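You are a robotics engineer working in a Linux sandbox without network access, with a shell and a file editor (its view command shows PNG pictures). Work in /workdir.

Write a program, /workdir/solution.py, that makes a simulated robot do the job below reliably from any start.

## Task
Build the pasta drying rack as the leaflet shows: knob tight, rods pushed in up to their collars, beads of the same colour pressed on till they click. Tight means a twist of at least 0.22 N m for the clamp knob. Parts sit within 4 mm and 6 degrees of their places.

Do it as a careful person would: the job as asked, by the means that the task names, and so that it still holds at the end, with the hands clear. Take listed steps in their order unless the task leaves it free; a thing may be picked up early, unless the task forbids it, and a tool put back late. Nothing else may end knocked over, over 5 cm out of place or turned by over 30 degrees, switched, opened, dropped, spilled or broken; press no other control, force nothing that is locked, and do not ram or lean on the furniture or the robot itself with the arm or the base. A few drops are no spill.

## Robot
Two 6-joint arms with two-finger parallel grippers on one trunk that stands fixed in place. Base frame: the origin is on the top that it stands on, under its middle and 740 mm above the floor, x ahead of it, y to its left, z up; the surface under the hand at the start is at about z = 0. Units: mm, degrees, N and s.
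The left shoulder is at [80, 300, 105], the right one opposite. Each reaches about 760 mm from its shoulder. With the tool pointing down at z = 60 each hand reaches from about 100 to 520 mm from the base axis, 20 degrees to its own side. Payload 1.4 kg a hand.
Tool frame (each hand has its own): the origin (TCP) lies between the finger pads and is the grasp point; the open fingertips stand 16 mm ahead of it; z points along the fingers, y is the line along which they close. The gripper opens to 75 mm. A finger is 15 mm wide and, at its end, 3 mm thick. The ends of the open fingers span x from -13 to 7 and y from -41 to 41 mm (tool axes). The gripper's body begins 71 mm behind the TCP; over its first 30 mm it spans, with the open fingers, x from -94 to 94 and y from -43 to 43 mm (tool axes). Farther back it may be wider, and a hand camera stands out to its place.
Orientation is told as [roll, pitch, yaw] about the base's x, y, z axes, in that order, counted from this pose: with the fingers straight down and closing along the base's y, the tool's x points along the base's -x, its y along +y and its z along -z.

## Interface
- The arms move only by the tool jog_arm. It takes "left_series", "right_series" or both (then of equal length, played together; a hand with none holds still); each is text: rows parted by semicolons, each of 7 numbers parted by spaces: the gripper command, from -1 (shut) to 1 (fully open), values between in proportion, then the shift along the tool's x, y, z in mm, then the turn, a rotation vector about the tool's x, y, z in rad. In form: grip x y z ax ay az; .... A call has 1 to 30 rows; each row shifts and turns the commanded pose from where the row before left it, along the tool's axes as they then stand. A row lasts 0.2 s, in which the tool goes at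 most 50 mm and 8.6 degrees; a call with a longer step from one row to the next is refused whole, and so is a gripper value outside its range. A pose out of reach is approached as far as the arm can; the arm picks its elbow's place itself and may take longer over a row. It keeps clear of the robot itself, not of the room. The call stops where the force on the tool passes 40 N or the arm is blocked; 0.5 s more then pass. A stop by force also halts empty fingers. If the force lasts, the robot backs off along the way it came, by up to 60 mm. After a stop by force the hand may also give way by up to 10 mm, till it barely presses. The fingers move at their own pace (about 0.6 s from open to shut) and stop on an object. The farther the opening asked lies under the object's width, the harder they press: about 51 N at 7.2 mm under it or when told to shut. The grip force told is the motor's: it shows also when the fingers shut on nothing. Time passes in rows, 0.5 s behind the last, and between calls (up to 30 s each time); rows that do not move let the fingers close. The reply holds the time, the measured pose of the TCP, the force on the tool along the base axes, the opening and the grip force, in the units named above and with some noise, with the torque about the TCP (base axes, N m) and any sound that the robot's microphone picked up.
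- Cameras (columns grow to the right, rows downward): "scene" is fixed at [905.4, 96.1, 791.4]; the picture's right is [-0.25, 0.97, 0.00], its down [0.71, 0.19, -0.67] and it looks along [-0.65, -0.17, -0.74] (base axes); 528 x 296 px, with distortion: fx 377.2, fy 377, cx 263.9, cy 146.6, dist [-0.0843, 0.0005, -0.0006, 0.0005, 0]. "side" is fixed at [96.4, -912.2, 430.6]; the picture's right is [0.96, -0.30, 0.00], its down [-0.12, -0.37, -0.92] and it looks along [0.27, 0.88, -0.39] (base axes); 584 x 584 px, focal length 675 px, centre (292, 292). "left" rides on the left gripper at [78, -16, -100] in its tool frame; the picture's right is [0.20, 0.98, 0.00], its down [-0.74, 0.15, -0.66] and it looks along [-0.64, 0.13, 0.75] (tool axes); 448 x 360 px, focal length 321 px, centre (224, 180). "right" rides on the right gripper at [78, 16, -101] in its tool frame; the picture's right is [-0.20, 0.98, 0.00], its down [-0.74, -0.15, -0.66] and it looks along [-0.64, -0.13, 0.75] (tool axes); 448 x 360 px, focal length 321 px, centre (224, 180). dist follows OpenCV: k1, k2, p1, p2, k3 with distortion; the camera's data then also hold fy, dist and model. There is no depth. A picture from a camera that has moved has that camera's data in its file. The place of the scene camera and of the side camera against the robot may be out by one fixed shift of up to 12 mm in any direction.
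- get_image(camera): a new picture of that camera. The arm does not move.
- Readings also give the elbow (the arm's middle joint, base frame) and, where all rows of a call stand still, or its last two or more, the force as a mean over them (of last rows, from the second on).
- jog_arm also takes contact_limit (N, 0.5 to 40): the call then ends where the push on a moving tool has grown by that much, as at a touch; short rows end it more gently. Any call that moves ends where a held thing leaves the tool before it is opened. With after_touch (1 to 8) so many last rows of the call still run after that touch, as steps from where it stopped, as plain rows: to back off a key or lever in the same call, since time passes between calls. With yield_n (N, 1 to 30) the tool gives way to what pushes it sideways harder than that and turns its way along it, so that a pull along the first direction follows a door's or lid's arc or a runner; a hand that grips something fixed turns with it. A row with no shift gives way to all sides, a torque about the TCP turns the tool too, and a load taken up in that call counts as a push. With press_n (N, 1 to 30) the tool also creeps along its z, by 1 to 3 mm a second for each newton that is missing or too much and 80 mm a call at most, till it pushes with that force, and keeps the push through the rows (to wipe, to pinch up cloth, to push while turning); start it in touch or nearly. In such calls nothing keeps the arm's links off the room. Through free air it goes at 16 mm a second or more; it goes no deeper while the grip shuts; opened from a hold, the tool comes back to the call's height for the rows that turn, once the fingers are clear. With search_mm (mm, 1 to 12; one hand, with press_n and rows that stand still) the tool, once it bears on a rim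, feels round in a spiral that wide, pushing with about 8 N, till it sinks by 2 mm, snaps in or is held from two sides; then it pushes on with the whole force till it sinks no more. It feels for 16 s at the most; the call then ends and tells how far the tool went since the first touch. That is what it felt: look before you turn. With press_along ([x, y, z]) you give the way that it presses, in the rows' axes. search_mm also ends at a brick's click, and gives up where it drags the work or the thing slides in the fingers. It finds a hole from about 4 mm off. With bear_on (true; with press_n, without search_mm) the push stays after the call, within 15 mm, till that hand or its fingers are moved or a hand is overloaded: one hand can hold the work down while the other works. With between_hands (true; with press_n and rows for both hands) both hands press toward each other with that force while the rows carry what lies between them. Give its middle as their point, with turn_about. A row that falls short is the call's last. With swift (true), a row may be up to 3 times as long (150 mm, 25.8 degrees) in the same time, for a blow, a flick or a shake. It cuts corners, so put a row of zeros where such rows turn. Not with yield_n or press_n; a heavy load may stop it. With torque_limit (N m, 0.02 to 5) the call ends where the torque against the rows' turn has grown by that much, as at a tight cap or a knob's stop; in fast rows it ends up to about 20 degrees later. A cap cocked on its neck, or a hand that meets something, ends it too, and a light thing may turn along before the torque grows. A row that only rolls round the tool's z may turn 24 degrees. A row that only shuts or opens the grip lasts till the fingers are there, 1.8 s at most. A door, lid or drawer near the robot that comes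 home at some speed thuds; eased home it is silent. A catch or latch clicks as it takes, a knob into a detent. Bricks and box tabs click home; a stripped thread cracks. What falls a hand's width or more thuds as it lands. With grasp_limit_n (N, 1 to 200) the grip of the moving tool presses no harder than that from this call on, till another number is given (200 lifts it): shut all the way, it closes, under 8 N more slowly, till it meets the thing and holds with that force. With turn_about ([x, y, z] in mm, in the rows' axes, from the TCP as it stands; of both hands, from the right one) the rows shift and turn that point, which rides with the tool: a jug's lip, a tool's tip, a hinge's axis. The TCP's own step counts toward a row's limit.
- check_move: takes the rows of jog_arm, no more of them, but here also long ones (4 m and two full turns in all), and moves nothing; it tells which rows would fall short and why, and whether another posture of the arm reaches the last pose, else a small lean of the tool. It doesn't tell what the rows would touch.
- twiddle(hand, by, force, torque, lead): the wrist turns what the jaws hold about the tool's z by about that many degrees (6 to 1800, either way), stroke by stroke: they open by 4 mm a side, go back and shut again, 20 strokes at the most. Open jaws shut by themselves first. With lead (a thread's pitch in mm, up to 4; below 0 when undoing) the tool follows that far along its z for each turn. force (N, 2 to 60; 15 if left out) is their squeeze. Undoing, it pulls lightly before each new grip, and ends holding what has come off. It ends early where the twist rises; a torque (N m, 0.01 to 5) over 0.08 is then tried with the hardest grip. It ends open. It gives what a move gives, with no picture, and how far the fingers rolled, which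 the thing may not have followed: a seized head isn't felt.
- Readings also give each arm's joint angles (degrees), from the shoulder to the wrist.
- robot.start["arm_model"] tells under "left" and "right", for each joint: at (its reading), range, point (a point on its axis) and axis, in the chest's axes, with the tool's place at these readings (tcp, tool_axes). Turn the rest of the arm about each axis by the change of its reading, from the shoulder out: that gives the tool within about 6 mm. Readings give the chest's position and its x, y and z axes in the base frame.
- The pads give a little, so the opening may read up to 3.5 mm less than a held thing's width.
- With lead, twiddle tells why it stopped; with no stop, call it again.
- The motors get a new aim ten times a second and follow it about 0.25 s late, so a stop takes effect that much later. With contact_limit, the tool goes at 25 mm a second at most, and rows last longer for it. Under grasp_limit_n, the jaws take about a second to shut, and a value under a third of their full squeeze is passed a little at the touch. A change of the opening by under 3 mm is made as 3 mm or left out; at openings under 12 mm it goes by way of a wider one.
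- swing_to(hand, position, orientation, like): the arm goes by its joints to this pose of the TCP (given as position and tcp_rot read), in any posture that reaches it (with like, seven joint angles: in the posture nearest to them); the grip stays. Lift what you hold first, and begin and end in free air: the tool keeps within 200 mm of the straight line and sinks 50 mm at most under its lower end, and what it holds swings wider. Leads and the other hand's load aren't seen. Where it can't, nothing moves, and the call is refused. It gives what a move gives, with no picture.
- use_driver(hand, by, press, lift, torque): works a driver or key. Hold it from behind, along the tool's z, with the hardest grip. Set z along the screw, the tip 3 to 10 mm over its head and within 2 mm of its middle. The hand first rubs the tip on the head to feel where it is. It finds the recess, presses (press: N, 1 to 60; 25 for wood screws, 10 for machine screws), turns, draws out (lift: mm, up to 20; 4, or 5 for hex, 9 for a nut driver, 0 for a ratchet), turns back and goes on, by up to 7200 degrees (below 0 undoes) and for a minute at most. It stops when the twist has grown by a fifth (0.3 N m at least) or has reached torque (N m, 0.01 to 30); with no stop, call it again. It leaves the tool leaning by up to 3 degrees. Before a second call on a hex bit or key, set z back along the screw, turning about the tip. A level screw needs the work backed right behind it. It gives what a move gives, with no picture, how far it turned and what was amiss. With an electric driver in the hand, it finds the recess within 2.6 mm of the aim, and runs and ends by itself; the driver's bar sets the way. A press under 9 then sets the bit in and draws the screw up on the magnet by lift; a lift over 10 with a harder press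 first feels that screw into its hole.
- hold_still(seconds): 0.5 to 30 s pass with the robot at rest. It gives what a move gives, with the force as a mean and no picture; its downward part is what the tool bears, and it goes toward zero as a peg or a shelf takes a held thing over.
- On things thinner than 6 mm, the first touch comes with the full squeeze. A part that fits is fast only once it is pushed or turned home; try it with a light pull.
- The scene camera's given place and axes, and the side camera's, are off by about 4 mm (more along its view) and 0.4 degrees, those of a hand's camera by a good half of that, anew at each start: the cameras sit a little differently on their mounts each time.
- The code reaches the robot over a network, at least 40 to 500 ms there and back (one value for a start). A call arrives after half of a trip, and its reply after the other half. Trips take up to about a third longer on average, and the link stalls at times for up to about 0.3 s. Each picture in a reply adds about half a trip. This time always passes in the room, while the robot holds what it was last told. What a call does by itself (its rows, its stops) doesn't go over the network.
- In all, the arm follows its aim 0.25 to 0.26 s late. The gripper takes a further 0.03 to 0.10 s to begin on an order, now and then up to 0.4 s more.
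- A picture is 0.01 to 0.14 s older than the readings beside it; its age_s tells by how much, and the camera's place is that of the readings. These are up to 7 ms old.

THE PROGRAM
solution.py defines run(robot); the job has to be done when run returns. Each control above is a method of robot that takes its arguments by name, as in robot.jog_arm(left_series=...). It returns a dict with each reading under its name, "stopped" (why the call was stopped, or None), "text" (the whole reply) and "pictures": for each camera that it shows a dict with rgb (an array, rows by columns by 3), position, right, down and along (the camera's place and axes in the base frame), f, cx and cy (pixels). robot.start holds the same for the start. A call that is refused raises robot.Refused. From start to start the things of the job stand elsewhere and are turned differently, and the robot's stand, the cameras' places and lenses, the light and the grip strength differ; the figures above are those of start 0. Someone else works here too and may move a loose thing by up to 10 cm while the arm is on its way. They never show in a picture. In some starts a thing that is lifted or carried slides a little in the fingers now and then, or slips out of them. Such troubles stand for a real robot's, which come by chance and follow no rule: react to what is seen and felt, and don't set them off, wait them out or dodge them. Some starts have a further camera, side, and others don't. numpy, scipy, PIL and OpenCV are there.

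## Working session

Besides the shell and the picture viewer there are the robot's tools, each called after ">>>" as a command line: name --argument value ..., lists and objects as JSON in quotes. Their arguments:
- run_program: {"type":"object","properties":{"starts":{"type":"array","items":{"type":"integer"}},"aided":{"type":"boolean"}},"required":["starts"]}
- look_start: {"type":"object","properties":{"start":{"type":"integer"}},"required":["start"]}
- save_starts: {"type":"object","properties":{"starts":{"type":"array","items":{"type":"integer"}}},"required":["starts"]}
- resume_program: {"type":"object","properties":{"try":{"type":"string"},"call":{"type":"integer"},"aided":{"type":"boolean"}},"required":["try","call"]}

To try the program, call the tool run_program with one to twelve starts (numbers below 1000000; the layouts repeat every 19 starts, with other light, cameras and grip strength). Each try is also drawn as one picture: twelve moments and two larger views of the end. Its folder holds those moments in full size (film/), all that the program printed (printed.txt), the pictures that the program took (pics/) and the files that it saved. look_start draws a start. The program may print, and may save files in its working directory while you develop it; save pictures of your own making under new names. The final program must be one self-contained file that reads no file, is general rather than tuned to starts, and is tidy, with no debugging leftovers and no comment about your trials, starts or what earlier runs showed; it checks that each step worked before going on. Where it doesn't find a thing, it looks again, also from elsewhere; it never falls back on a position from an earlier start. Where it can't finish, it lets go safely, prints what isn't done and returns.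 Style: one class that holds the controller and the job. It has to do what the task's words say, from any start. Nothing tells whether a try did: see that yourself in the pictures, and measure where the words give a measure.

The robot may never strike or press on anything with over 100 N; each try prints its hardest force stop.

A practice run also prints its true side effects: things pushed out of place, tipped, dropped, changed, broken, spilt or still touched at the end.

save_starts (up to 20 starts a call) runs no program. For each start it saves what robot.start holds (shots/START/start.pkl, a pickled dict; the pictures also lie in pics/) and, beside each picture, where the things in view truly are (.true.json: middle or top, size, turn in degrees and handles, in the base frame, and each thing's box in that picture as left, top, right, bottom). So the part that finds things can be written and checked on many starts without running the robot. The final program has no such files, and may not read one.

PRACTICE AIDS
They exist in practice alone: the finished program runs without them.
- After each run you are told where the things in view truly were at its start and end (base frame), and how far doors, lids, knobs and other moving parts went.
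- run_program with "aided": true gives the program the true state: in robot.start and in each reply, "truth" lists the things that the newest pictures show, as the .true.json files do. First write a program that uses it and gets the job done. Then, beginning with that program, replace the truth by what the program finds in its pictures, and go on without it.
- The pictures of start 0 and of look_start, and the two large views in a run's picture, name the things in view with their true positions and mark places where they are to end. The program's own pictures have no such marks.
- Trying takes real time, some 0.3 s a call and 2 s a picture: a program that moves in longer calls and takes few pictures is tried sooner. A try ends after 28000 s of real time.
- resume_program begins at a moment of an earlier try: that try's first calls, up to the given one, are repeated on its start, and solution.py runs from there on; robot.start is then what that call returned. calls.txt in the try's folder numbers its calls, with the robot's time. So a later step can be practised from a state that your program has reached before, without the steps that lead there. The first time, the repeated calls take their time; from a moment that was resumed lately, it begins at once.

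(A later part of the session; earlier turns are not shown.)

View /workdir/v/a.png

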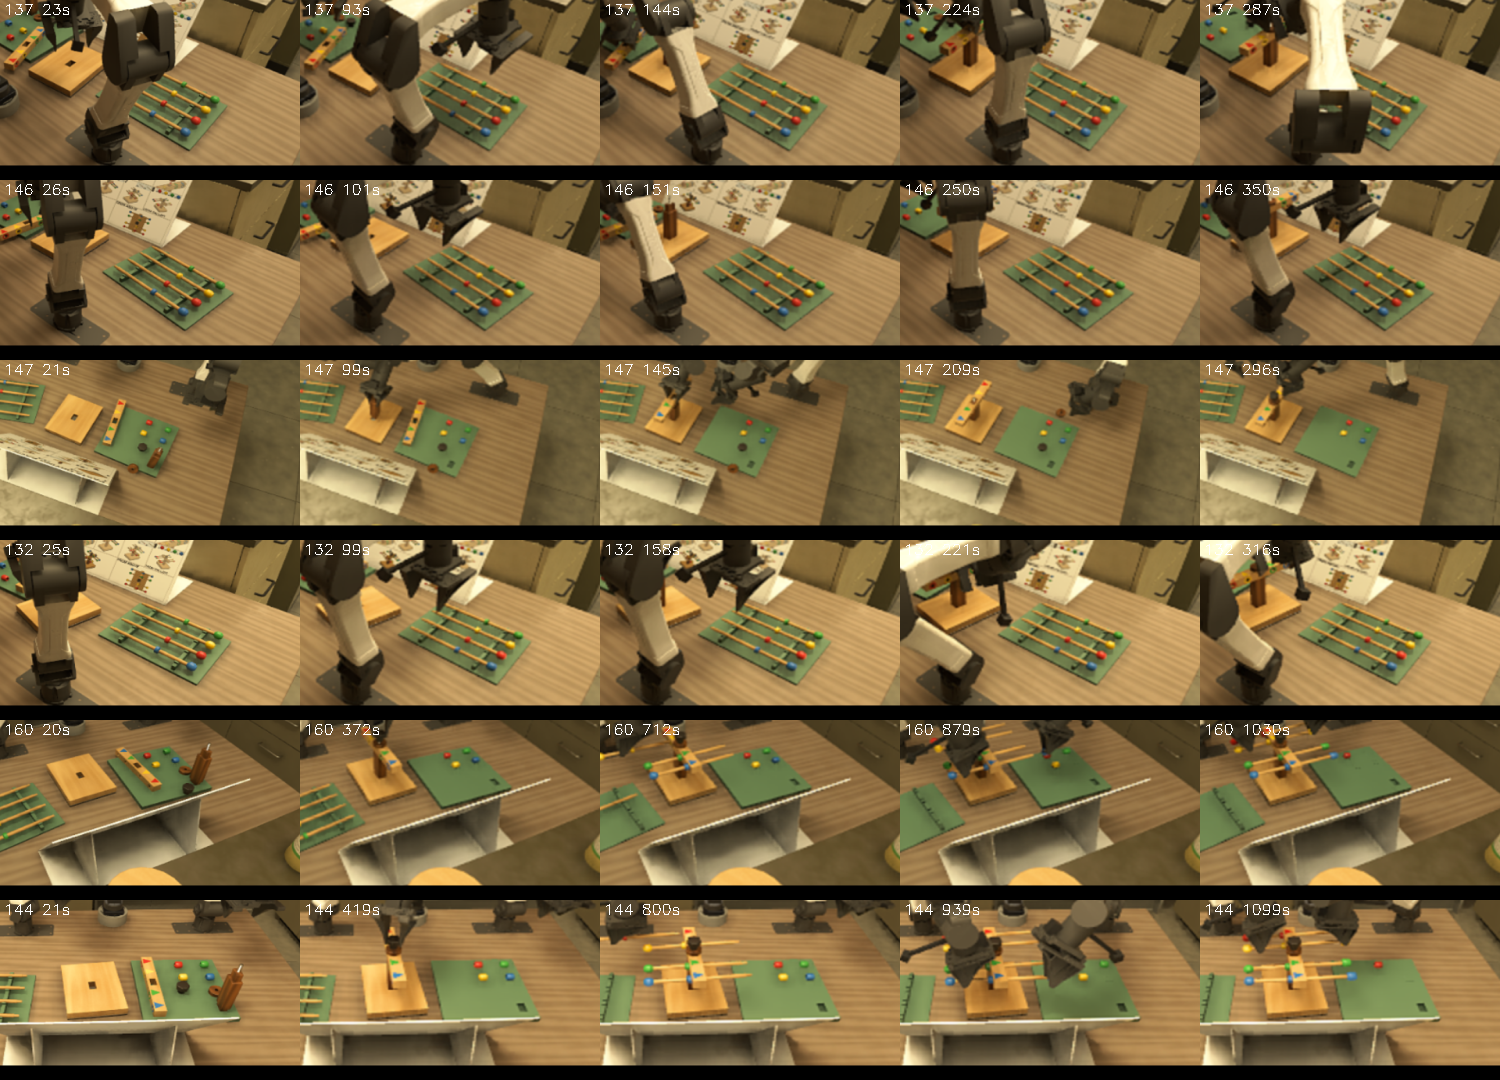

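>>> run_program --starts '[1007,20433,35871,77120,104729,250013,333337,480019,512345,690001,815243,999331]'

```text
start 1007: the program ran to its end; ended at 1247 s after 676 calls; force stops 0; side effects: none; picture: runs/043_start1007/film.png
truly, at the start (base frame, mm): pasta rack base middle [394.0, -35.0, 15.0], turned 1.0 degrees; pasta rack post middle [475.0, 280.0, 95.0], turned -90.0 degrees; pasta rack beam middle [395.0, 115.0, 29.0], turned -90.0 degrees; clamp disc middle [420.0, 280.0, 22.0], turned -90.0 degrees; red drying rod middle [355.0, -346.0, 29.0], turned 5.0 degrees; yellow drying rod middle [405.0, -342.0, 29.0], turned 5.0 degrees; green drying rod middle [455.0, -337.0, 29.0], turned 5.0 degrees; blue drying rod middle [305.0, -351.0, 29.0], turned 5.0 degrees; clamp knob middle [484.0, 178.0, 31.0], turned 113.0 degrees; red end bead middle [310.0, 205.0, 26.0], turned 160.0 degrees; yellow end bead middle [365.0, 205.0, 26.0], turned 160.0 degrees; green end bead middle [310.0, 280.0, 26.0], turned 160.0 degrees; blue end bead middle [365.0, 280.0, 26.0], turned 160.0 degrees; rod holder middle [379.0, -344.0, 15.0], turned -85.0 degrees; pasta rack parts holder middle [395.0, 195.0, 9.0], turned -90.0 degrees; pasta drying rack leaflet middle [615.0, -40.0, 133.0], turned -90.0 degrees
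truly, at the end (base frame, mm): pasta rack base middle [363.0, -68.0, 15.0], turned -93.0 degrees; pasta rack post middle [363.0, -68.0, 99.0], turned 87.0 degrees; pasta rack beam middle [363.0, -68.0, 151.0], turned -94.0 degrees; clamp disc middle [363.0, -68.0, 170.0], turned -146.0 degrees; red drying rod middle [275.0, -62.0, 150.0], turned -3.0 degrees; yellow drying rod middle [321.0, -65.0, 150.0], turned -3.0 degrees; green drying rod middle [405.0, -71.0, 150.0], turned -4.0 degrees; blue drying rod middle [451.0, -74.0, 150.0], turned 174.0 degrees; clamp knob middle [363.0, -68.0, 191.0], turned 4.0 degrees; red end bead middle [282.0, 57.0, 150.0], turned -3.0 degrees; yellow end bead middle [328.0, 54.0, 150.0], turned 6.0 degrees; green end bead middle [414.0, 48.0, 150.0], turned 0.0 degrees; blue end bead middle [462.0, 44.0, 150.0], turned 174.0 degrees; rod holder middle [381.0, -344.0, 15.0], turned -85.0 degrees; pasta rack parts holder middle [433.0, 132.0, 9.0], turned -91.0 degrees
Trouble: the yellow bead is not where it was
Trouble: the red bead is not where it was

start 20433: the program ran to its end; ended at 1317 s after 650 calls; force stops 0; side effects: none; picture: runs/043_start20433/film.png
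truly, at the start (base frame, mm): pasta rack base middle [304.0, -96.0, 15.0], turned -88.0 degrees; pasta rack post middle [457.0, 221.0, 95.0], turned -92.0 degrees; pasta rack beam middle [338.0, 83.0, 29.0], turned 93.0 degrees; clamp disc middle [402.0, 223.0, 22.0], turned -92.0 degrees; red drying rod middle [356.0, -361.0, 29.0], turned 9.0 degrees; yellow drying rod middle [406.0, -353.0, 29.0], turned 9.0 degrees; green drying rod middle [455.0, -345.0, 29.0], turned 9.0 degrees; blue drying rod middle [307.0, -369.0, 29.0], turned 9.0 degrees; clamp knob middle [487.0, 166.0, 31.0], turned 122.0 degrees; red end bead middle [290.0, 152.0, 26.0], turned 157.0 degrees; yellow end bead middle [344.0, 150.0, 26.0], turned 157.0 degrees; green end bead middle [293.0, 227.0, 26.0], turned 157.0 degrees; blue end bead middle [347.0, 225.0, 26.0], turned 157.0 degrees; rod holder middle [380.0, -357.0, 15.0], turned -81.0 degrees; pasta rack parts holder middle [374.0, 139.0, 9.0], turned -92.0 degrees; pasta drying rack leaflet middle [615.0, -90.0, 133.0], turned -90.0 degrees
truly, at the end (base frame, mm): pasta rack base middle [303.0, -96.0, 15.0], turned -88.0 degrees; pasta rack post middle [303.0, -96.0, 99.0], turned -90.0 degrees; pasta rack beam middle [304.0, -96.0, 151.0], turned -91.0 degrees; clamp disc middle [303.0, -96.0, 170.0], turned -141.0 degrees; red drying rod middle [215.0, -95.0, 150.0], turned 180.0 degrees; yellow drying rod middle [262.0, -96.0, 150.0], turned 179.0 degrees; green drying rod middle [345.0, -97.0, 150.0], turned 0.0 degrees; blue drying rod middle [391.0, -98.0, 150.0], turned 179.0 degrees; clamp knob middle [303.0, -96.0, 191.0], turned -3.0 degrees; red end bead middle [216.0, 24.0, 150.0], turned 173.0 degrees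; yellow end bead middle [263.0, 23.0, 150.0], turned 0.0 degrees; green end bead middle [346.0, 22.0, 150.0], turned 0.0 degrees; blue end bead middle [394.0, 22.0, 150.0], turned 0.0 degrees; rod holder middle [380.0, -357.0, 15.0], turned -81.0 degrees; pasta rack parts holder middle [374.0, 139.0, 9.0], turned -92.0 degrees; pasta drying rack leaflet middle [615.0, -90.0, 133.0], turned -90.0 degrees

start 35871: the program ran to its end; ended at 1252 s after 639 calls; force stops 0; side effects: none; picture: runs/043_start35871/film.png
truly, at the start (base frame, mm): pasta rack base middle [284.0, -92.0, 15.0], turned 76.0 degrees; pasta rack post middle [454.0, 239.0, 95.0], turned -87.0 degrees; pasta rack beam middle [384.0, 70.0, 29.0], turned -87.0 degrees; clamp disc middle [400.0, 236.0, 22.0], turned -87.0 degrees; red drying rod middle [354.0, -380.0, 29.0], turned 0.0 degrees; yellow drying rod middle [404.0, -380.0, 29.0], turned 0.0 degrees; green drying rod middle [454.0, -380.0, 29.0], turned 0.0 degrees; blue drying rod middle [304.0, -380.0, 29.0], turned 0.0 degrees; clamp knob middle [456.0, 182.0, 31.0], turned -176.0 degrees; red end bead middle [294.0, 155.0, 26.0], turned 163.0 degrees; yellow end bead middle [349.0, 158.0, 26.0], turned 163.0 degrees; green end bead middle [290.0, 230.0, 26.0], turned 163.0 degrees; blue end bead middle [345.0, 233.0, 26.0], turned 163.0 degrees; pasta rack parts holder middle [379.0, 150.0, 9.0], turned -87.0 degrees; rod holder middle [379.0, -380.0, 15.0], turned -90.0 degrees; pasta drying rack leaflet middle [615.0, -90.0, 133.0], turned -90.0 degrees
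truly, at the end (base frame, mm): pasta rack base middle [294.0, -84.0, 15.0], turned 81.0 degrees; pasta rack post middle [294.0, -84.0, 99.0], turned -99.0 degrees; pasta rack beam middle [294.0, -84.0, 151.0], turned -100.0 degrees; clamp disc middle [293.0, -84.0, 170.0], turned -134.0 degrees; red drying rod middle [207.0, -69.0, 150.0], turned -9.0 degrees; yellow drying rod middle [252.0, -77.0, 150.0], turned 170.0 degrees; green drying rod middle [335.0, -92.0, 150.0], turned -10.0 degrees; blue drying rod middle [380.0, -100.0, 150.0], turned 169.0 degrees; clamp knob middle [294.0, -84.0, 191.0], turned 69.0 degrees; red end bead middle [227.0, 48.0, 150.0], turned -8.0 degrees; yellow end bead middle [273.0, 40.0, 150.0], turned -8.0 degrees; green end bead middle [356.0, 25.0, 150.0], turned -8.0 degrees; blue end bead middle [401.0, 17.0, 150.0], turned 150.0 degrees; rod holder middle [379.0, -380.0, 15.0], turned -90.0 degrees; pasta rack parts holder middle [379.0, 150.0, 9.0], turned -87.0 degrees; pasta drying rack leaflet middle [615.0, -90.0, 133.0], turned -90.0 degrees

start 77120: the program ran to its end; ended at 1113 s after 598 calls; force stops 0; side effects: none; picture: runs/043_start77120/film.png
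truly, at the start (base frame, mm): pasta rack base middle [284.0, -92.0, 15.0], turned 76.0 degrees; pasta rack post middle [454.0, 239.0, 95.0], turned -87.0 degrees; pasta rack beam middle [384.0, 70.0, 29.0], turned -87.0 degrees; clamp disc middle [400.0, 236.0, 22.0], turned -87.0 degrees; red drying rod middle [354.0, -380.0, 29.0], turned 0.0 degrees; yellow drying rod middle [404.0, -380.0, 29.0], turned 0.0 degrees; green drying rod middle [454.0, -380.0, 29.0], turned 0.0 degrees; blue drying rod middle [304.0, -380.0, 29.0], turned 0.0 degrees; clamp knob middle [456.0, 182.0, 31.0], turned -176.0 degrees; red end bead middle [294.0, 155.0, 26.0], turned 163.0 degrees; yellow end bead middle [349.0, 158.0, 26.0], turned 163.0 degrees; green end bead middle [290.0, 230.0, 26.0], turned 163.0 degrees; blue end bead middle [345.0, 233.0, 26.0], turned 163.0 degrees; pasta rack parts holder middle [379.0, 150.0, 9.0], turned -87.0 degrees; rod holder middle [379.0, -380.0, 15.0], turned -90.0 degrees; pasta drying rack leaflet middle [615.0, -90.0, 133.0], turned -90.0 degrees
truly, at the end (base frame, mm): pasta rack base middle [294.0, -84.0, 15.0], turned 81.0 degrees; pasta rack post middle [294.0, -84.0, 99.0], turned -99.0 degrees; pasta rack beam middle [294.0, -84.0, 151.0], turned -101.0 degrees; clamp disc middle [293.0, -84.0, 170.0], turned -136.0 degrees; red drying rod middle [207.0, -69.0, 150.0], turned -10.0 degrees; yellow drying rod middle [252.0, -77.0, 150.0], turned -9.0 degrees; green drying rod middle [335.0, -92.0, 150.0], turned -11.0 degrees; blue drying rod middle [380.0, -101.0, 150.0], turned 168.0 degrees; clamp knob middle [294.0, -84.0, 191.0], turned 66.0 degrees; red end bead middle [228.0, 49.0, 150.0], turned -6.0 degrees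; yellow end bead middle [272.0, 40.0, 150.0], turned -8.0 degrees; green end bead middle [357.0, 25.0, 150.0], turned -10.0 degrees; blue end bead middle [404.0, 16.0, 150.0], turned -5.0 degrees; rod holder middle [379.0, -380.0, 15.0], turned -90.0 degrees; pasta rack parts holder middle [379.0, 150.0, 9.0], turned -87.0 degrees; pasta drying rack leaflet middle [615.0, -90.0, 133.0], turned -90.0 degrees

start 104729: the program ran to its end; ended at 1269 s after 618 calls; force stops 0; side effects: none; picture: runs/043_start104729/film.png
truly, at the start (base frame, mm): pasta rack base middle [310.0, -75.0, 15.0], turned -105.0 degrees; pasta rack post middle [459.0, 247.0, 95.0], turned -90.0 degrees; pasta rack beam middle [379.0, 83.0, 29.0], turned -90.0 degrees; clamp disc middle [404.0, 247.0, 22.0], turned -90.0 degrees; red drying rod middle [354.0, -341.0, 29.0], turned 1.0 degrees; yellow drying rod middle [404.0, -341.0, 29.0], turned 1.0 degrees; green drying rod middle [454.0, -340.0, 29.0], turned 1.0 degrees; blue drying rod middle [304.0, -342.0, 29.0], turned 1.0 degrees; clamp knob middle [469.0, 172.0, 31.0], turned -70.0 degrees; red end bead middle [294.0, 173.0, 26.0], turned 159.0 degrees; yellow end bead middle [349.0, 173.0, 26.0], turned 159.0 degrees; green end bead middle [294.0, 248.0, 26.0], turned 159.0 degrees; blue end bead middle [349.0, 248.0, 26.0], turned 159.0 degrees; rod holder middle [378.0, -341.0, 15.0], turned -89.0 degrees; pasta rack parts holder middle [379.0, 163.0, 9.0], turned -90.0 degrees; pasta drying rack leaflet middle [615.0, -90.0, 133.0], turned -90.0 degrees
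truly, at the end (base frame, mm): pasta rack base middle [310.0, -75.0, 15.0], turned -105.0 degrees; pasta rack post middle [310.0, -75.0, 99.0], turned -106.0 degrees; pasta rack beam middle [310.0, -75.0, 151.0], turned -107.0 degrees; clamp disc middle [310.0, -74.0, 170.0], turned -143.0 degrees; red drying rod middle [226.0, -49.0, 150.0], turned 163.0 degrees; yellow drying rod middle [270.0, -63.0, 150.0], turned -16.0 degrees; green drying rod middle [350.0, -88.0, 150.0], turned -17.0 degrees; blue drying rod middle [394.0, -101.0, 150.0], turned -19.0 degrees; clamp knob middle [310.0, -75.0, 191.0], turned 164.0 degrees; red end bead middle [261.0, 65.0, 150.0], turned -16.0 degrees; yellow end bead middle [303.0, 52.0, 150.0], turned -11.0 degrees; green end bead middle [385.0, 26.0, 150.0], turned 163.0 degrees; blue end bead middle [433.0, 12.0, 150.0], turned 161.0 degrees; rod holder middle [380.0, -341.0, 15.0], turned -89.0 degrees; pasta rack parts holder middle [379.0, 163.0, 9.0], turned -90.0 degrees

start 250013: the program ran to its end; ended at 1053 s after 610 calls; force stops 0; side effects: none; picture: runs/043_start250013/film.png
truly, at the start (base frame, mm): pasta rack base middle [370.0, -91.0, 15.0], turned -85.0 degrees; pasta rack post middle [452.0, 232.0, 95.0], turned -91.0 degrees; pasta rack beam middle [371.0, 67.0, 29.0], turned -90.0 degrees; clamp disc middle [397.0, 232.0, 22.0], turned -90.0 degrees; red drying rod middle [369.0, -388.0, 29.0], turned -3.0 degrees; yellow drying rod middle [419.0, -390.0, 29.0], turned -3.0 degrees; green drying rod middle [469.0, -392.0, 29.0], turned -3.0 degrees; blue drying rod middle [319.0, -385.0, 29.0], turned -3.0 degrees; clamp knob middle [389.0, 142.0, 31.0],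 turned 39.0 degrees; red end bead middle [286.0, 158.0, 26.0], turned 159.0 degrees; yellow end bead middle [341.0, 158.0, 26.0], turned 159.0 degrees; green end bead middle [287.0, 233.0, 26.0], turned 159.0 degrees; blue end bead middle [342.0, 233.0, 26.0], turned 159.0 degrees; pasta rack parts holder middle [371.0, 147.0, 9.0], turned -90.0 degrees; rod holder middle [393.0, -389.0, 15.0], turned -93.0 degrees; pasta drying rack leaflet middle [615.0, -90.0, 133.0], turned -90.0 degrees
truly, at the end (base frame, mm): pasta rack base middle [370.0, -91.0, 15.0], turned -85.0 degrees; pasta rack post middle [370.0, -91.0, 99.0], turned -86.0 degrees; pasta rack beam middle [370.0, -91.0, 151.0], turned -87.0 degrees; clamp disc middle [370.0, -91.0, 170.0], turned -136.0 degrees; red drying rod middle [282.0, -96.0, 150.0], turned 4.0 degrees; yellow drying rod middle [328.0, -94.0, 150.0], turned 4.0 degrees; green drying rod middle [412.0, -89.0, 150.0], turned 3.0 degrees; blue drying rod middle [458.0, -87.0, 150.0], turned -178.0 degrees; clamp knob middle [370.0, -91.0, 191.0], turned -65.0 degrees; red end bead middle [274.0, 23.0, 150.0], turned 4.0 degrees; yellow end bead middle [319.0, 25.0, 150.0], turned 6.0 degrees; green end bead middle [406.0, 30.0, 150.0], turned -180.0 degrees; blue end bead middle [453.0, 32.0, 150.0], turned -179.0 degrees; rod holder middle [395.0, -389.0, 15.0], turned -93.0 degrees; pasta rack parts holder middle [371.0, 147.0, 9.0], turned -90.0 degrees; pasta drying rack leaflet middle [615.0, -90.0, 133.0], turned -90.0 degrees
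Trouble: the green bead is not where it was

start 333337: the program ran to its end; ended at 1283 s after 641 calls; force stops 0; side effects: none; picture: runs/043_start333337/film.png
truly, at the start (base frame, mm): pasta rack base middle [310.0, -75.0, 15.0], turned -105.0 degrees; pasta rack post middle [459.0, 247.0, 95.0], turned -90.0 degrees; pasta rack beam middle [379.0, 83.0, 29.0], turned -90.0 degrees; clamp disc middle [404.0, 247.0, 22.0], turned -90.0 degrees; red drying rod middle [354.0, -341.0, 29.0], turned 1.0 degrees; yellow drying rod middle [404.0, -341.0, 29.0], turned 1.0 degrees; green drying rod middle [454.0, -340.0, 29.0], turned 1.0 degrees; blue drying rod middle [304.0, -342.0, 29.0], turned 1.0 degrees; clamp knob middle [469.0, 172.0, 31.0], turned -70.0 degrees; red end bead middle [294.0, 173.0, 26.0], turned 159.0 degrees; yellow end bead middle [349.0, 173.0, 26.0], turned 159.0 degrees; green end bead middle [294.0, 248.0, 26.0], turned 159.0 degrees; blue end bead middle [349.0, 248.0, 26.0], turned 159.0 degrees; rod holder middle [378.0, -341.0, 15.0], turned -89.0 degrees; pasta rack parts holder middle [379.0, 163.0, 9.0], turned -90.0 degrees; pasta drying rack leaflet middle [615.0, -90.0, 133.0], turned -90.0 degrees
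truly, at the end (base frame, mm): pasta rack base middle [310.0, -75.0, 15.0], turned -105.0 degrees; pasta rack post middle [310.0, -75.0, 99.0], turned -106.0 degrees; pasta rack beam middle [310.0, -75.0, 151.0], turned -107.0 degrees; clamp disc middle [310.0, -75.0, 170.0], turned -139.0 degrees; red drying rod middle [225.0, -49.0, 150.0], turned 163.0 degrees; yellow drying rod middle [269.0, -63.0, 150.0], turned 163.0 degrees; green drying rod middle [350.0, -87.0, 150.0], turned -16.0 degrees; blue drying rod middle [394.0, -101.0, 150.0], turned -18.0 degrees; clamp knob middle [310.0, -75.0, 191.0], turned 164.0 degrees; red end bead middle [259.0, 65.0, 150.0], turned 19.0 degrees; yellow end bead middle [304.0, 51.0, 150.0], turned -14.0 degrees; green end bead middle [383.0, 27.0, 150.0], turned 164.0 degrees; blue end bead middle [431.0, 12.0, 150.0], turned 162.0 degrees; rod holder middle [378.0, -341.0, 15.0], turned -89.0 degrees; pasta rack parts holder middle [379.0, 163.0, 9.0], turned -90.0 degrees
Trouble: the beam slipped out of the fingers

start 480019: the program ran to its end; ended at 4538 s after 512 calls; force stops 0; side effects: pr post is still touched; picture: runs/043_start480019/film.png
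truly, at the start (base frame, mm): pasta rack base middle [222.0, 3.0, 15.0], turned -91.0 degrees; pasta rack post middle [325.0, 330.0, 95.0], turned -90.0 degrees; pasta rack beam middle [245.0, 165.0, 29.0], turned -90.0 degrees; clamp disc middle [270.0, 330.0, 22.0], turned -90.0 degrees; red drying rod middle [228.0, -234.0, 29.0], turned 0.0 degrees; yellow drying rod middle [278.0, -234.0, 29.0], turned 0.0 degrees; green drying rod middle [328.0, -234.0, 29.0], turned 0.0 degrees; blue drying rod middle [178.0, -234.0, 29.0], turned 0.0 degrees; clamp knob middle [259.0, 269.0, 31.0], turned -164.0 degrees; red end bead middle [160.0, 255.0, 26.0], turned 160.0 degrees; yellow end bead middle [215.0, 255.0, 26.0], turned 160.0 degrees; green end bead middle [160.0, 330.0, 26.0], turned 160.0 degrees; blue end bead middle [215.0, 330.0, 26.0], turned 160.0 degrees; pasta rack parts holder middle [245.0, 245.0, 9.0], turned -90.0 degrees; rod holder middle [252.0, -234.0, 15.0], turned -90.0 degrees; pasta drying rack leaflet middle [465.0, 10.0, 133.0], turned -90.0 degrees
truly, at the end (base frame, mm): pasta rack base middle [221.0, 2.0, 15.0], turned -91.0 degrees; pasta rack post middle [196.0, 301.0, 179.0], turned -83.0 degrees; pasta rack beam middle [210.0, 92.0, 13.0], turned -92.0 degrees; clamp disc middle [290.0, 316.0, 22.0], turned -105.0 degrees; red drying rod middle [228.0, -234.0, 29.0], turned 0.0 degrees; yellow drying rod middle [278.0, -234.0, 29.0], turned 0.0 degrees; green drying rod middle [328.0, -234.0, 29.0], turned 0.0 degrees; blue drying rod middle [178.0, -234.0, 29.0], turned 0.0 degrees; clamp knob middle [259.0, 269.0, 31.0], turned -164.0 degrees; red end bead middle [160.0, 255.0, 26.0], turned 159.0 degrees; yellow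 end bead middle [214.0, 314.0, 26.0], turned 158.0 degrees; green end bead middle [160.0, 330.0, 26.0], turned 159.0 degrees; blue end bead middle [239.0, 305.0, 26.0], turned 0.0 degrees; pasta rack parts holder middle [245.0, 245.0, 9.0], turned -90.0 degrees; rod holder middle [252.0, -234.0, 15.0], turned -90.0 degrees; pasta drying rack leaflet middle [465.0, 10.0, 133.0], turned -90.0 degrees
Trouble: the post slipped out of the fingers
Trouble: the post is nowhere to be seen
Trouble: the post is nowhere to be seen
Trouble: the post is nowhere to be seen
Trouble: the post is nowhere to be seen
Trouble: the post is nowhere to be seen
Trouble: the post is not where it was
Trouble: the left hand found no way back
Trouble: the left hand found no way back
Trouble: the left hand found no way back
Not done: post, beam, disc, knob, tightening the knob, blue rod, green rod, yellow rod, red rod, blue bead, green bead, yellow bead, red bead, last check of the blue rod, last check of the green rod, last check of the yellow rod, last check of the red rod

start 512345: the program ran to its end; ended at 1165 s after 641 calls; force stops 0; side effects: none; picture: runs/043_start512345/film.png
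truly, at the start (base frame, mm): pasta rack base middle [278.0, 11.0, 15.0], turned -81.0 degrees; pasta rack post middle [407.0, 335.0, 95.0], turned -87.0 degrees; pasta rack beam middle [337.0, 165.0, 29.0], turned -87.0 degrees; clamp disc middle [352.0, 331.0, 22.0], turned -87.0 degrees; red drying rod middle [299.0, -261.0, 29.0], turned 11.0 degrees; yellow drying rod middle [348.0, -252.0, 29.0], turned 11.0 degrees; green drying rod middle [397.0, -243.0, 29.0], turned 11.0 degrees; blue drying rod middle [250.0, -271.0, 29.0], turned 11.0 degrees; clamp knob middle [382.0, 228.0, 31.0], turned -102.0 degrees; red end bead middle [247.0, 250.0, 26.0], turned 163.0 degrees; yellow end bead middle [301.0, 253.0, 26.0], turned 163.0 degrees; green end bead middle [242.0, 325.0, 26.0], turned 163.0 degrees; blue end bead middle [297.0, 328.0, 26.0], turned 163.0 degrees; pasta rack parts holder middle [332.0, 245.0, 9.0], turned -87.0 degrees; rod holder middle [323.0, -257.0, 15.0], turned -79.0 degrees; pasta drying rack leaflet middle [565.0, 10.0, 133.0], turned -90.0 degrees
truly, at the end (base frame, mm): pasta rack base middle [278.0, 11.0, 15.0], turned -82.0 degrees; pasta rack post middle [278.0, 11.0, 99.0], turned -83.0 degrees; pasta rack beam middle [278.0, 11.0, 151.0], turned -84.0 degrees; clamp disc middle [278.0, 11.0, 170.0], turned -144.0 degrees; red drying rod middle [191.0, 1.0, 150.0], turned 6.0 degrees; yellow drying rod middle [237.0, 6.0, 150.0], turned 6.0 degrees; green drying rod middle [320.0, 15.0, 150.0], turned 7.0 degrees; blue drying rod middle [366.0, 18.0, 150.0], turned -174.0 degrees; clamp knob middle [278.0, 11.0, 191.0], turned 145.0 degrees; red end bead middle [178.0, 120.0, 150.0], turned 8.0 degrees; yellow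 end bead middle [224.0, 124.0, 150.0], turned 174.0 degrees; green end bead middle [307.0, 133.0, 150.0], turned 7.0 degrees; blue end bead middle [354.0, 137.0, 150.0], turned 7.0 degrees; rod holder middle [323.0, -257.0, 15.0], turned -79.0 degrees; pasta rack parts holder middle [332.0, 245.0, 9.0], turned -87.0 degrees

start 690001: the program ran to its end; ended at 1476 s after 674 calls; force stops 0; side effects: none; picture: runs/043_start690001/film.png
truly, at the start (base frame, mm): pasta rack base middle [222.0, -88.0, 15.0], turned -86.0 degrees; pasta rack post middle [363.0, 224.0, 95.0], turned -95.0 degrees; pasta rack beam middle [210.0, 74.0, 29.0], turned -67.0 degrees; clamp disc middle [308.0, 229.0, 22.0], turned -95.0 degrees; red drying rod middle [263.0, -342.0, 29.0], turned -2.0 degrees; yellow drying rod middle [313.0, -344.0, 29.0], turned -2.0 degrees; green drying rod middle [363.0, -346.0, 29.0], turned -2.0 degrees; blue drying rod middle [213.0, -340.0, 29.0], turned -2.0 degrees; clamp knob middle [353.0, 122.0, 31.0], turned -25.0 degrees; red end bead middle [192.0, 163.0, 26.0], turned 155.0 degrees; yellow end bead middle [247.0, 158.0, 26.0], turned 155.0 degrees; green end bead middle [198.0, 238.0, 26.0], turned 155.0 degrees; blue end bead middle [253.0, 233.0, 26.0], turned 155.0 degrees; rod holder middle [288.0, -343.0, 15.0], turned -92.0 degrees; pasta rack parts holder middle [276.0, 146.0, 9.0], turned -95.0 degrees; pasta drying rack leaflet middle [515.0, -90.0, 133.0], turned -90.0 degrees
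truly, at the end (base frame, mm): pasta rack base middle [276.0, -74.0, 15.0], turned -93.0 degrees; pasta rack post middle [276.0, -74.0, 99.0], turned -93.0 degrees; pasta rack beam middle [276.0, -73.0, 151.0], turned -94.0 degrees; clamp disc middle [276.0, -74.0, 170.0], turned -140.0 degrees; red drying rod middle [188.0, -68.0, 150.0], turned 177.0 degrees; yellow drying rod middle [234.0, -71.0, 150.0], turned 176.0 degrees; green drying rod middle [318.0, -77.0, 150.0], turned -3.0 degrees; blue drying rod middle [364.0, -80.0, 150.0], turned -4.0 degrees; clamp knob middle [276.0, -74.0, 191.0], turned -133.0 degrees; red end bead middle [194.0, 51.0, 150.0], turned 152.0 degrees; yellow end bead middle [242.0, 48.0, 150.0], turned 24.0 degrees; green end bead middle [325.0, 42.0, 150.0], turned -1.0 degrees; blue end bead middle [374.0, 39.0, 150.0], turned 173.0 degrees; rod holder middle [289.0, -343.0, 15.0], turned -92.0 degrees; pasta rack parts holder middle [276.0, 146.0, 9.0], turned -95.0 degrees; pasta drying rack leaflet middle [515.0, -90.0, 133.0], turned -90.0 degrees

start 815243: the program ran to its end; ended at 1265 s after 612 calls; force stops 0; side effects: none; picture: runs/043_start815243/film.png
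truly, at the start (base frame, mm): pasta rack base middle [278.0, 11.0, 15.0], turned -81.0 degrees; pasta rack post middle [407.0, 335.0, 95.0], turned -87.0 degrees; pasta rack beam middle [337.0, 165.0, 29.0], turned -87.0 degrees; clamp disc middle [352.0, 331.0, 22.0], turned -87.0 degrees; red drying rod middle [299.0, -261.0, 29.0], turned 11.0 degrees; yellow drying rod middle [348.0, -252.0, 29.0], turned 11.0 degrees; green drying rod middle [397.0, -243.0, 29.0], turned 11.0 degrees; blue drying rod middle [250.0, -271.0, 29.0], turned 11.0 degrees; clamp knob middle [382.0, 228.0, 31.0], turned -102.0 degrees; red end bead middle [247.0, 250.0, 26.0], turned 163.0 degrees; yellow end bead middle [301.0, 253.0, 26.0], turned 163.0 degrees; green end bead middle [242.0, 325.0, 26.0], turned 163.0 degrees; blue end bead middle [297.0, 328.0, 26.0], turned 163.0 degrees; pasta rack parts holder middle [332.0, 245.0, 9.0], turned -87.0 degrees; rod holder middle [323.0, -257.0, 15.0], turned -79.0 degrees; pasta drying rack leaflet middle [565.0, 10.0, 133.0], turned -90.0 degrees
truly, at the end (base frame, mm): pasta rack base middle [278.0, 11.0, 15.0], turned -82.0 degrees; pasta rack post middle [278.0, 11.0, 99.0], turned -83.0 degrees; pasta rack beam middle [278.0, 11.0, 151.0], turned -84.0 degrees; clamp disc middle [279.0, 11.0, 170.0], turned -150.0 degrees; red drying rod middle [191.0, 1.0, 150.0], turned 7.0 degrees; yellow drying rod middle [237.0, 6.0, 150.0], turned 7.0 degrees; green drying rod middle [320.0, 15.0, 150.0], turned 7.0 degrees; blue drying rod middle [366.0, 20.0, 150.0], turned -174.0 degrees; clamp knob middle [278.0, 11.0, 191.0], turned 142.0 degrees; red end bead middle [177.0, 119.0, 150.0], turned 53.0 degrees; yellow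 end bead middle [223.0, 124.0, 150.0], turned 72.0 degrees; green end bead middle [307.0, 133.0, 150.0], turned 11.0 degrees; blue end bead middle [353.0, 139.0, 150.0], turned 7.0 degrees; rod holder middle [323.0, -257.0, 15.0], turned -79.0 degrees; pasta rack parts holder middle [332.0, 245.0, 9.0], turned -87.0 degrees

start 999331: the program ran to its end; ended at 1110 s after 626 calls; force stops 0; side effects: none; picture: runs/043_start999331/film.png
truly, at the start (base frame, mm): pasta rack base middle [365.0, 19.0, 15.0], turned -96.0 degrees; pasta rack post middle [460.0, 330.0, 95.0], turned -89.0 degrees; pasta rack beam middle [384.0, 164.0, 29.0], turned -89.0 degrees; clamp disc middle [405.0, 329.0, 22.0], turned -89.0 degrees; red drying rod middle [373.0, -308.0, 29.0], turned -1.0 degrees; yellow drying rod middle [423.0, -308.0, 29.0], turned -1.0 degrees; green drying rod middle [473.0, -309.0, 29.0], turned -1.0 degrees; blue drying rod middle [323.0, -307.0, 29.0], turned -1.0 degrees; clamp knob middle [449.0, 236.0, 31.0], turned 77.0 degrees; red end bead middle [297.0, 252.0, 26.0], turned 161.0 degrees; yellow end bead middle [352.0, 253.0, 26.0], turned 161.0 degrees; green end bead middle [295.0, 327.0, 26.0], turned 161.0 degrees; blue end bead middle [350.0, 328.0, 26.0], turned 161.0 degrees; rod holder middle [398.0, -308.0, 15.0], turned -91.0 degrees; pasta rack parts holder middle [382.0, 244.0, 9.0], turned -89.0 degrees; pasta drying rack leaflet middle [615.0, 10.0, 133.0], turned -90.0 degrees
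truly, at the end (base frame, mm): pasta rack base middle [365.0, 19.0, 15.0], turned -96.0 degrees; pasta rack post middle [365.0, 19.0, 99.0], turned -97.0 degrees; pasta rack beam middle [365.0, 19.0, 151.0], turned -99.0 degrees; clamp disc middle [365.0, 18.0, 170.0], turned -134.0 degrees; red drying rod middle [278.0, 32.0, 150.0], turned -8.0 degrees; yellow drying rod middle [324.0, 25.0, 150.0], turned -8.0 degrees; green drying rod middle [407.0, 12.0, 150.0], turned -9.0 degrees; blue drying rod middle [452.0, 4.0, 150.0], turned 170.0 degrees; clamp knob middle [365.0, 19.0, 191.0], turned -38.0 degrees; red end bead middle [295.0, 150.0, 150.0], turned 172.0 degrees; yellow end bead middle [340.0, 143.0, 150.0], turned 172.0 degrees; green end bead middle [427.0, 130.0, 150.0], turned 170.0 degrees; blue end bead middle [472.0, 122.0, 150.0], turned 170.0 degrees; rod holder middle [398.0, -308.0, 15.0], turned -91.0 degrees; pasta rack parts holder middle [382.0, 244.0, 9.0], turned -89.0 degrees
```

View /workdir/runs/043_start480019/film.png

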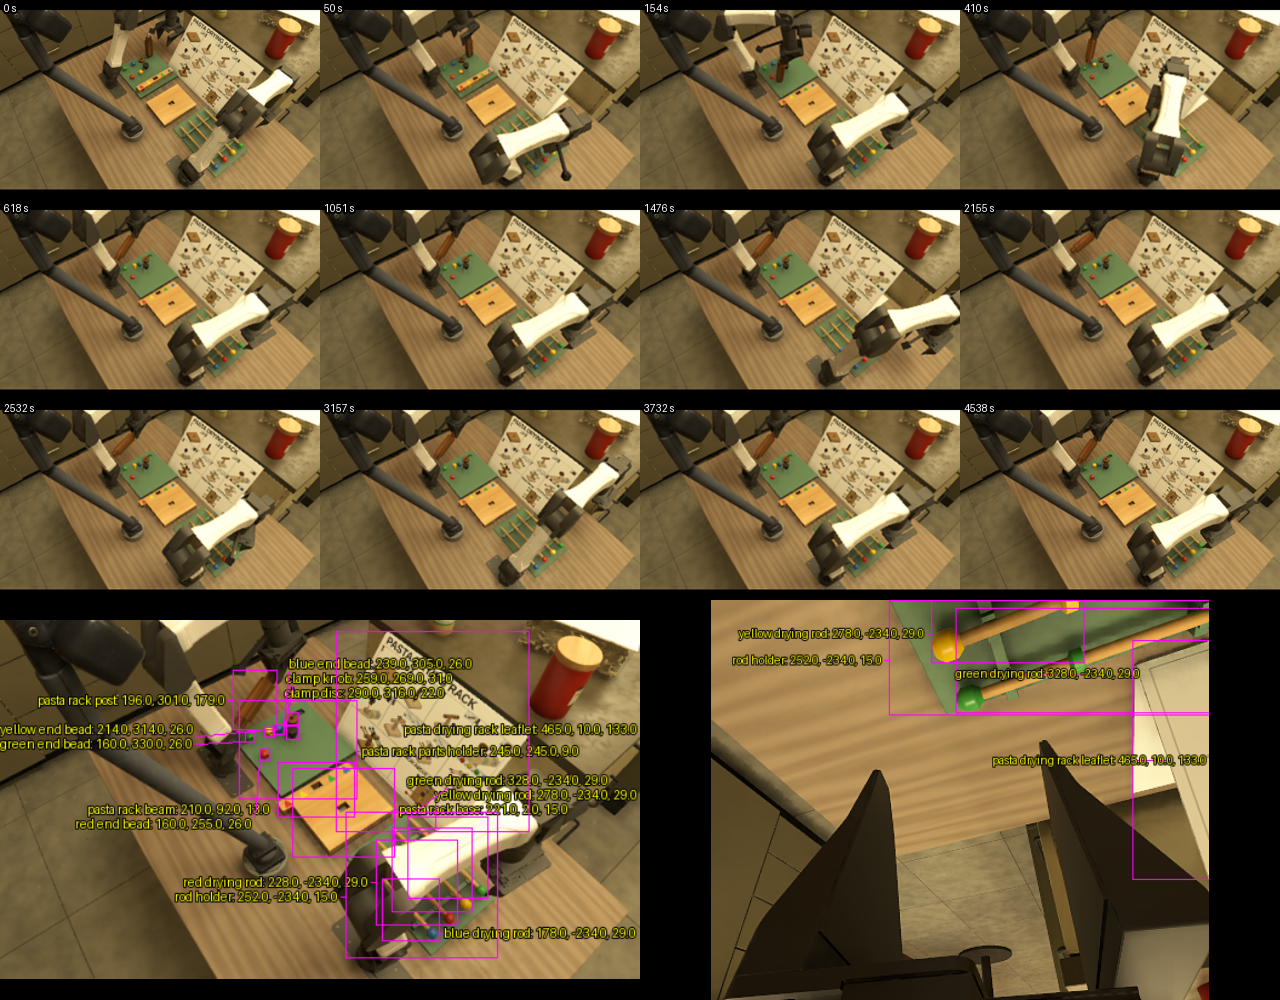

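```bash
cd /workdir && awk '{printf "%s:%s:%s ", $1,$2,substr($4,1,3)}' runs/043_start480019/calls.txt | cut -c1-1800; echo; ls runs/043_start480019/pics | grep png | wc -l;  ls runs/043_start480019/pics | grep png | head -50 | tr '\n' ' '; sed -n 118,277p src/f_move.py
```

```text
1:0.7:get 2:3.1:jog 3:5.2:jog 4:7.6:jog 5:9.7:jog 6:13.3:jog 7:13.4:get 8:13.8:get 9:15.7:jog 10:15.9:get 11:18.0:jog 12:18.2:get 13:21.8:jog 14:22.0:get 15:22.2:get 16:24.2:jog 17:24.3:get 18:26.6:jog 19:26.7:get 20:44.2:jog 21:44.3:get 22:49.6:jog 23:49.8:get 24:55.2:jog 25:55.4:get 26:58.4:jog 27:58.5:get 28:64.6:jog 29:64.7:get 30:68.9:jog 31:69.0:get 32:101.2:jog 33:102.2:jog 34:105.3:jog 35:105.5:get 36:107.7:jog 37:107.9:get 38:109.8:jog 39:110.8:jog 40:112.7:jog 41:112.8:get 42:117.2:jog 43:119.7:jog 44:122.3:jog 45:122.4:get 46:154.1:jog 47:154.3:get 48:187.8:jog 49:188.0:get 50:220.9:jog 51:223.9:jog 52:224.1:get 53:255.8:jog 54:256.0:get 55:289.3:jog 56:291.1:jog 57:291.2:get 58:315.4:jog 59:315.6:get 60:347.7:jog 61:352.3:jog 62:352.4:get 63:377.3:jog 64:377.4:get 65:409.5:jog 66:409.7:get 67:442.6:jog 68:442.8:get 69:475.5:jog 70:477.3:jog 71:477.5:get 72:499.5:jog 73:501.8:jog 74:501.9:get 75:528.8:jog 76:530.6:jog 77:530.7:get 78:554.5:jog 79:554.6:get 80:580.4:jog 81:580.6:get 82:592.9:jog 83:597.9:jog 84:598.0:get 85:618.5:jog 86:620.4:jog 87:620.5:get 88:641.5:jog 89:641.7:get 90:654.2:jog 91:659.1:jog 92:659.3:get 93:683.5:jog 94:687.8:jog 95:688.0:get 96:700.3:jog 97:700.5:get 98:719.2:jog 99:721.6:jog 100:721.7:get 101:734.2:jog 102:736.6:jog 103:736.8:get 104:749.3:jog 105:749.4:get 106:772.4:jog 107:772.5:get 108:797.3:jog 109:797.5:get 110:817.4:jog 111:817.5:get 112:830.0:jog 113:832.3:jog 114:834.7:jog 115:834.8:get 116:863.6:jog 117:863.8:get 118:891.2:jog 119:891.4:get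 120:925.1:jog 121:928.5:jog 122:928.7:get 123:960.4:jog 124:960.5:get 125:994.5:jog 126:996.2:jog 127:996.4:get 128:1018.3:jog 129:1018.5:get 130:1050.8:jog 131:1055.4:jog 132:1055.5:get 133:1081.5:jog 134:1081.7:get 135:1113.8:jog 136:1113.9:get 137:1145.5:jog 138:1145.7:get 1

207
000_left.png 000_right.png 000_scene.png 000_side.png 001_scene.png 009_left.png 010_scene.png 012_left.png 014_left.png 017_right.png 018_scene.png 020_right.png 022_right.png 025_right.png 028_right.png 031_right.png 033_left.png 036_left.png 038_left.png 043_left.png 046_left.png 050_left.png 055_left.png 058_left.png 061_left.png 065_right.png 068_right.png 072_left.png 075_left.png 079_right.png 082_right.png 085_right.png 088_right.png 092_left.png 096_right.png 100_left.png 102_left.png 105_left.png 108_right.png 112_left.png 114_left.png 118_left.png 121_right.png 124_right.png 127_left.png 130_right.png 133_right.png 135_right.png 138_right.png 140_right.png             if not reply["done"]:
                break
        for hand, (q, aimed) in before.items():
            arm = self.arms[hand]
            if reply["done"]:
                arm.slack = np.where(np.abs(arm.q - q) > 0.08, FRICTION * np.sign(arm.q - q),
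                                     np.clip(arm.slack + self.aimed(hand) - aimed, -FRICTION, FRICTION))
            else:
                self.take_stock(hand, reply["stopped"])
        for name, hand in self.holdings().items():
            if self.arms[hand].gap < self.arms[hand].width - 4:
                self.lose_hold(hand, name)
        return reply

    def take_stock(self, hand, stopped):
        """After a call that ended early. A stop sets the command to the tool's pose, and a free tool hangs under it."""
        arm = self.arms[hand]
        arm.push = arm.slack = np.zeros(6)
        if stopped:
            arm.command = arm.reading
        elif np.linalg.norm(arm.force) < FREE_FORCE:
            arm.command = chain(arm, arm.q + arm.sag)[0]
        else:
            arm.push = self.aimed(hand) - arm.q - arm.sag

    def lose_hold(self, hand, name):
        """A part has left the jaws: it stays in its hole if it was far enough in, and else it has to be found again."""
        seat, self.arms[hand].held = SEATS[name], None
        if name in self.fitted or self.near_seat(name, seat.stays, 4):
            self.leave_in(name, 0 if seat.way[2] else self.short_of_seat(name))
        else:
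            self.attach(name, None)
            self.things[name].lost = True
        need(False, f"the {name} slipped out of the fingers")

    def aimed(self, hand):
        """The joint angles that the arm is told to take."""
        arm = self.arms[hand]
        q = solve_joints(arm, arm.command, arm.q)
        return arm.q if q is None else q

    def pause(self, hand, rows=1, **options):
        return self.drive({hand: [self.arms[hand].command] * rows}, **options)

    def weigh(self, hand, share=0.6):
        """Notes how the joints sag under their command; for a tool that hangs free.

        A lead far beyond any sag means that the robot has not taken over all of the rows."""
        arm = self.arms[hand]
        lead = self.aimed(hand) - arm.q - arm.slack - arm.push
        if np.abs(lead).max() > 3.5 and np.linalg.norm(arm.force) < FREE_FORCE:
            arm.command = chain(arm, arm.q + arm.sag + arm.slack + arm.push)[0]
        else:
            arm.sag = arm.sag + share * (np.clip(lead, -1.2, 1.2) - arm.sag)

    def swing(self, hand, postures):
        """Goes through postures, straight in the joints."""
        arm = self.arms[hand]
        steps = np.vstack([np.linspace(a, b, 12)[:-1] for a, b in zip(postures, postures[1:])] + postures[-1:])
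        arm.push = np.zeros(6)
        reply = self.drive({hand: paced([arm.command] + [chain(arm, q)[0] for q in steps[1:]], 30 if arm.held else 45)})
        last = postures[-1] - postures[-2]
        arm.play = np.where(np.abs(last) > 1, np.sign(last), arm.play)
        arm.slack = FRICTION * arm.play
        self.refresh(hand)
        self.weigh(hand)
        return reply["done"]

    def travel(self, hand, T, margin=14.0):
        """Takes the tool to T on a free way."""
        goal = self.aim(hand, T)
        way = None if goal is None else self.route(hand, goal, margin) or self.route(hand, goal, margin / 2)
        return way is not None and self.swing(hand, way)

    def commands(self, hand, poses, pace, force=(0, 0, 0), twist=(0, 0, 0), point=(0, 0, 0)):
        """The commands that take the tool straight through the poses in spite of the joints' friction and sag,
        and have it end pushing with a force and a twist at a point of the tool."""
        arm = self.arms[hand]
        postures = [arm.q]
        for T in paced([arm.true, *poses], pace):
            q = solve_joints(arm, shifted(T, -arm.shift), postures[-1])
            postures.append(postures[-1] if q is None else q - joint_errors(arm, q))
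        slack, push, commands = arm.slack, flex(arm, postures[-1], force, twist, point), [arm.command]
        for before, q, share in zip(postures, postures[1:], np.linspace(0, 1, len(postures))[1:]):
            slack = np.clip(slack + 4 * (q - before), -FRICTION, FRICTION)
            lead = arm.sag + slack + arm.push + share * (push - arm.push)
            command = chain(arm, np.clip(q + lead, arm.limits[0] + 0.3, arm.limits[1] - 0.3))[0]
            count = int(size_of(offset(commands[-1], command))[1] / max(pace / 5, 2)) + 1
            commands += [blend(commands[-1], command, part) for part in np.linspace(0, 1, count + 1)[1:]]
        arm.push = push
        return commands[1:]

    def move(self, hand, T, pace=15.0, force=(0, 0, 0), twist=(0, 0, 0), point=(0, 0, 0), **options):
        """Takes the tool straight to T."""
        return self.drive({hand: self.commands(hand, [T], pace, force, twist, point)}, **options)

    def settle(self, hand, goal, point=(0, 0, 0), within=1.0, tries=3, free=(0, 0, 0)):
        """Works a free tool on until a point of it is where it would be at the goal.

        A miss along the direction free counts for less."""
        for _ in range(tries):
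            self.weigh(hand)
            miss = apply(self.place(hand), point) - apply(goal, point)
            if (np.linalg.norm(miss - 0.7 * (miss @ free) * np.asarray(free)) < within
                    and size_of(offset(self.place(hand), goal))[1] < 1.2 * within):
                return True
            if not self.move(hand, goal, 8)["done"]:
                break
        return False

    def set_gap(self, hand, gap, force=None):
        self.arms[hand].grip = float(np.clip(2 * gap / FULL_GAP - 1, -1, 1))
        return self.pause(hand, **({"grasp_limit_n": force} if force else {}))

    def go_see(self, hand, points, distance, toward=None, lean=10.0, row=115, extra=()):
        """Takes the camera to where it has the points in sight, as near as may be to the wished direction.

        The arm also keeps clear of the extra bodies."""
        arm, points = self.arms[hand], np.atleast_2d(points)
        middle, mount = points.mean(0), self.things[hand + " camera"].local
        toward = self.swerve + (bearing(arm, middle) if toward is None else toward)
        sight = unit((0, (row - 180) / 321, 1))
        obstacles, failures = self.obstacles(hand), 0
        blockers = [(*body, 0) for body in obstacles if gap_between(body, (POINT, pose(middle)), 12) >= 12]
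        choices = sorted(product((0, 12, -12, 25, -25, 45, -45, 70, -70), (0, 10, -10, 20, 32), (1, 1.15, 0.87, 1.35)),
                         key=lambda c: abs(c[0]) + 1.3 * abs(c[1]) + 90 * abs(c[2] - 1))
        for turn, more, scale in choices:
            R = heading(toward + turn, lean + more)
            T = pose(middle - R @ apply(mount, scale * distance * sight), R)
            q = self.aim(hand, T)
            if (q is not None and q[1] > -50 and self.clearance(hand, q, [*obstacles, *extra], 18) >= 18
                    and hidden((T @ mount)[:3, 3], points, blockers).mean() < 0.3):
                if self.travel(hand, T):
                    return True
                failures += 1
                if failures > 3:
                    break
        return False

    def go_home(self, hand, margin, turn=-10):
        goal = self.lookout(hand, turn)
        if np.abs(goal - self.arms[hand].q).max() < 5:
            return True
        way = self.route(hand, goal, margin)
        return way is not None and self.swing(hand, way)

    def park(self, hand, turn=-10):
        """Takes a hand up and back; the other one makes way for it if need be."""
        for margin in (14, 7, 3):
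            if self.go_home(hand, margin, turn):
                return
            if self.go_home(OTHER[hand], margin) and self.go_home(hand, margin, turn):
                return
        need(False, f"the {hand} hand found no way back")

    def make_room(self, hand, goal=None):
        """Parks the other hand, unless it holds something; it turns away where this one's goal is on its side."""
        other = self.arms[OTHER[hand]]
        if not other.held:
            self.park(OTHER[hand], -95 if goal is not None and goal[1, 3] / other.foot[1] > 0.5 else -10)
```

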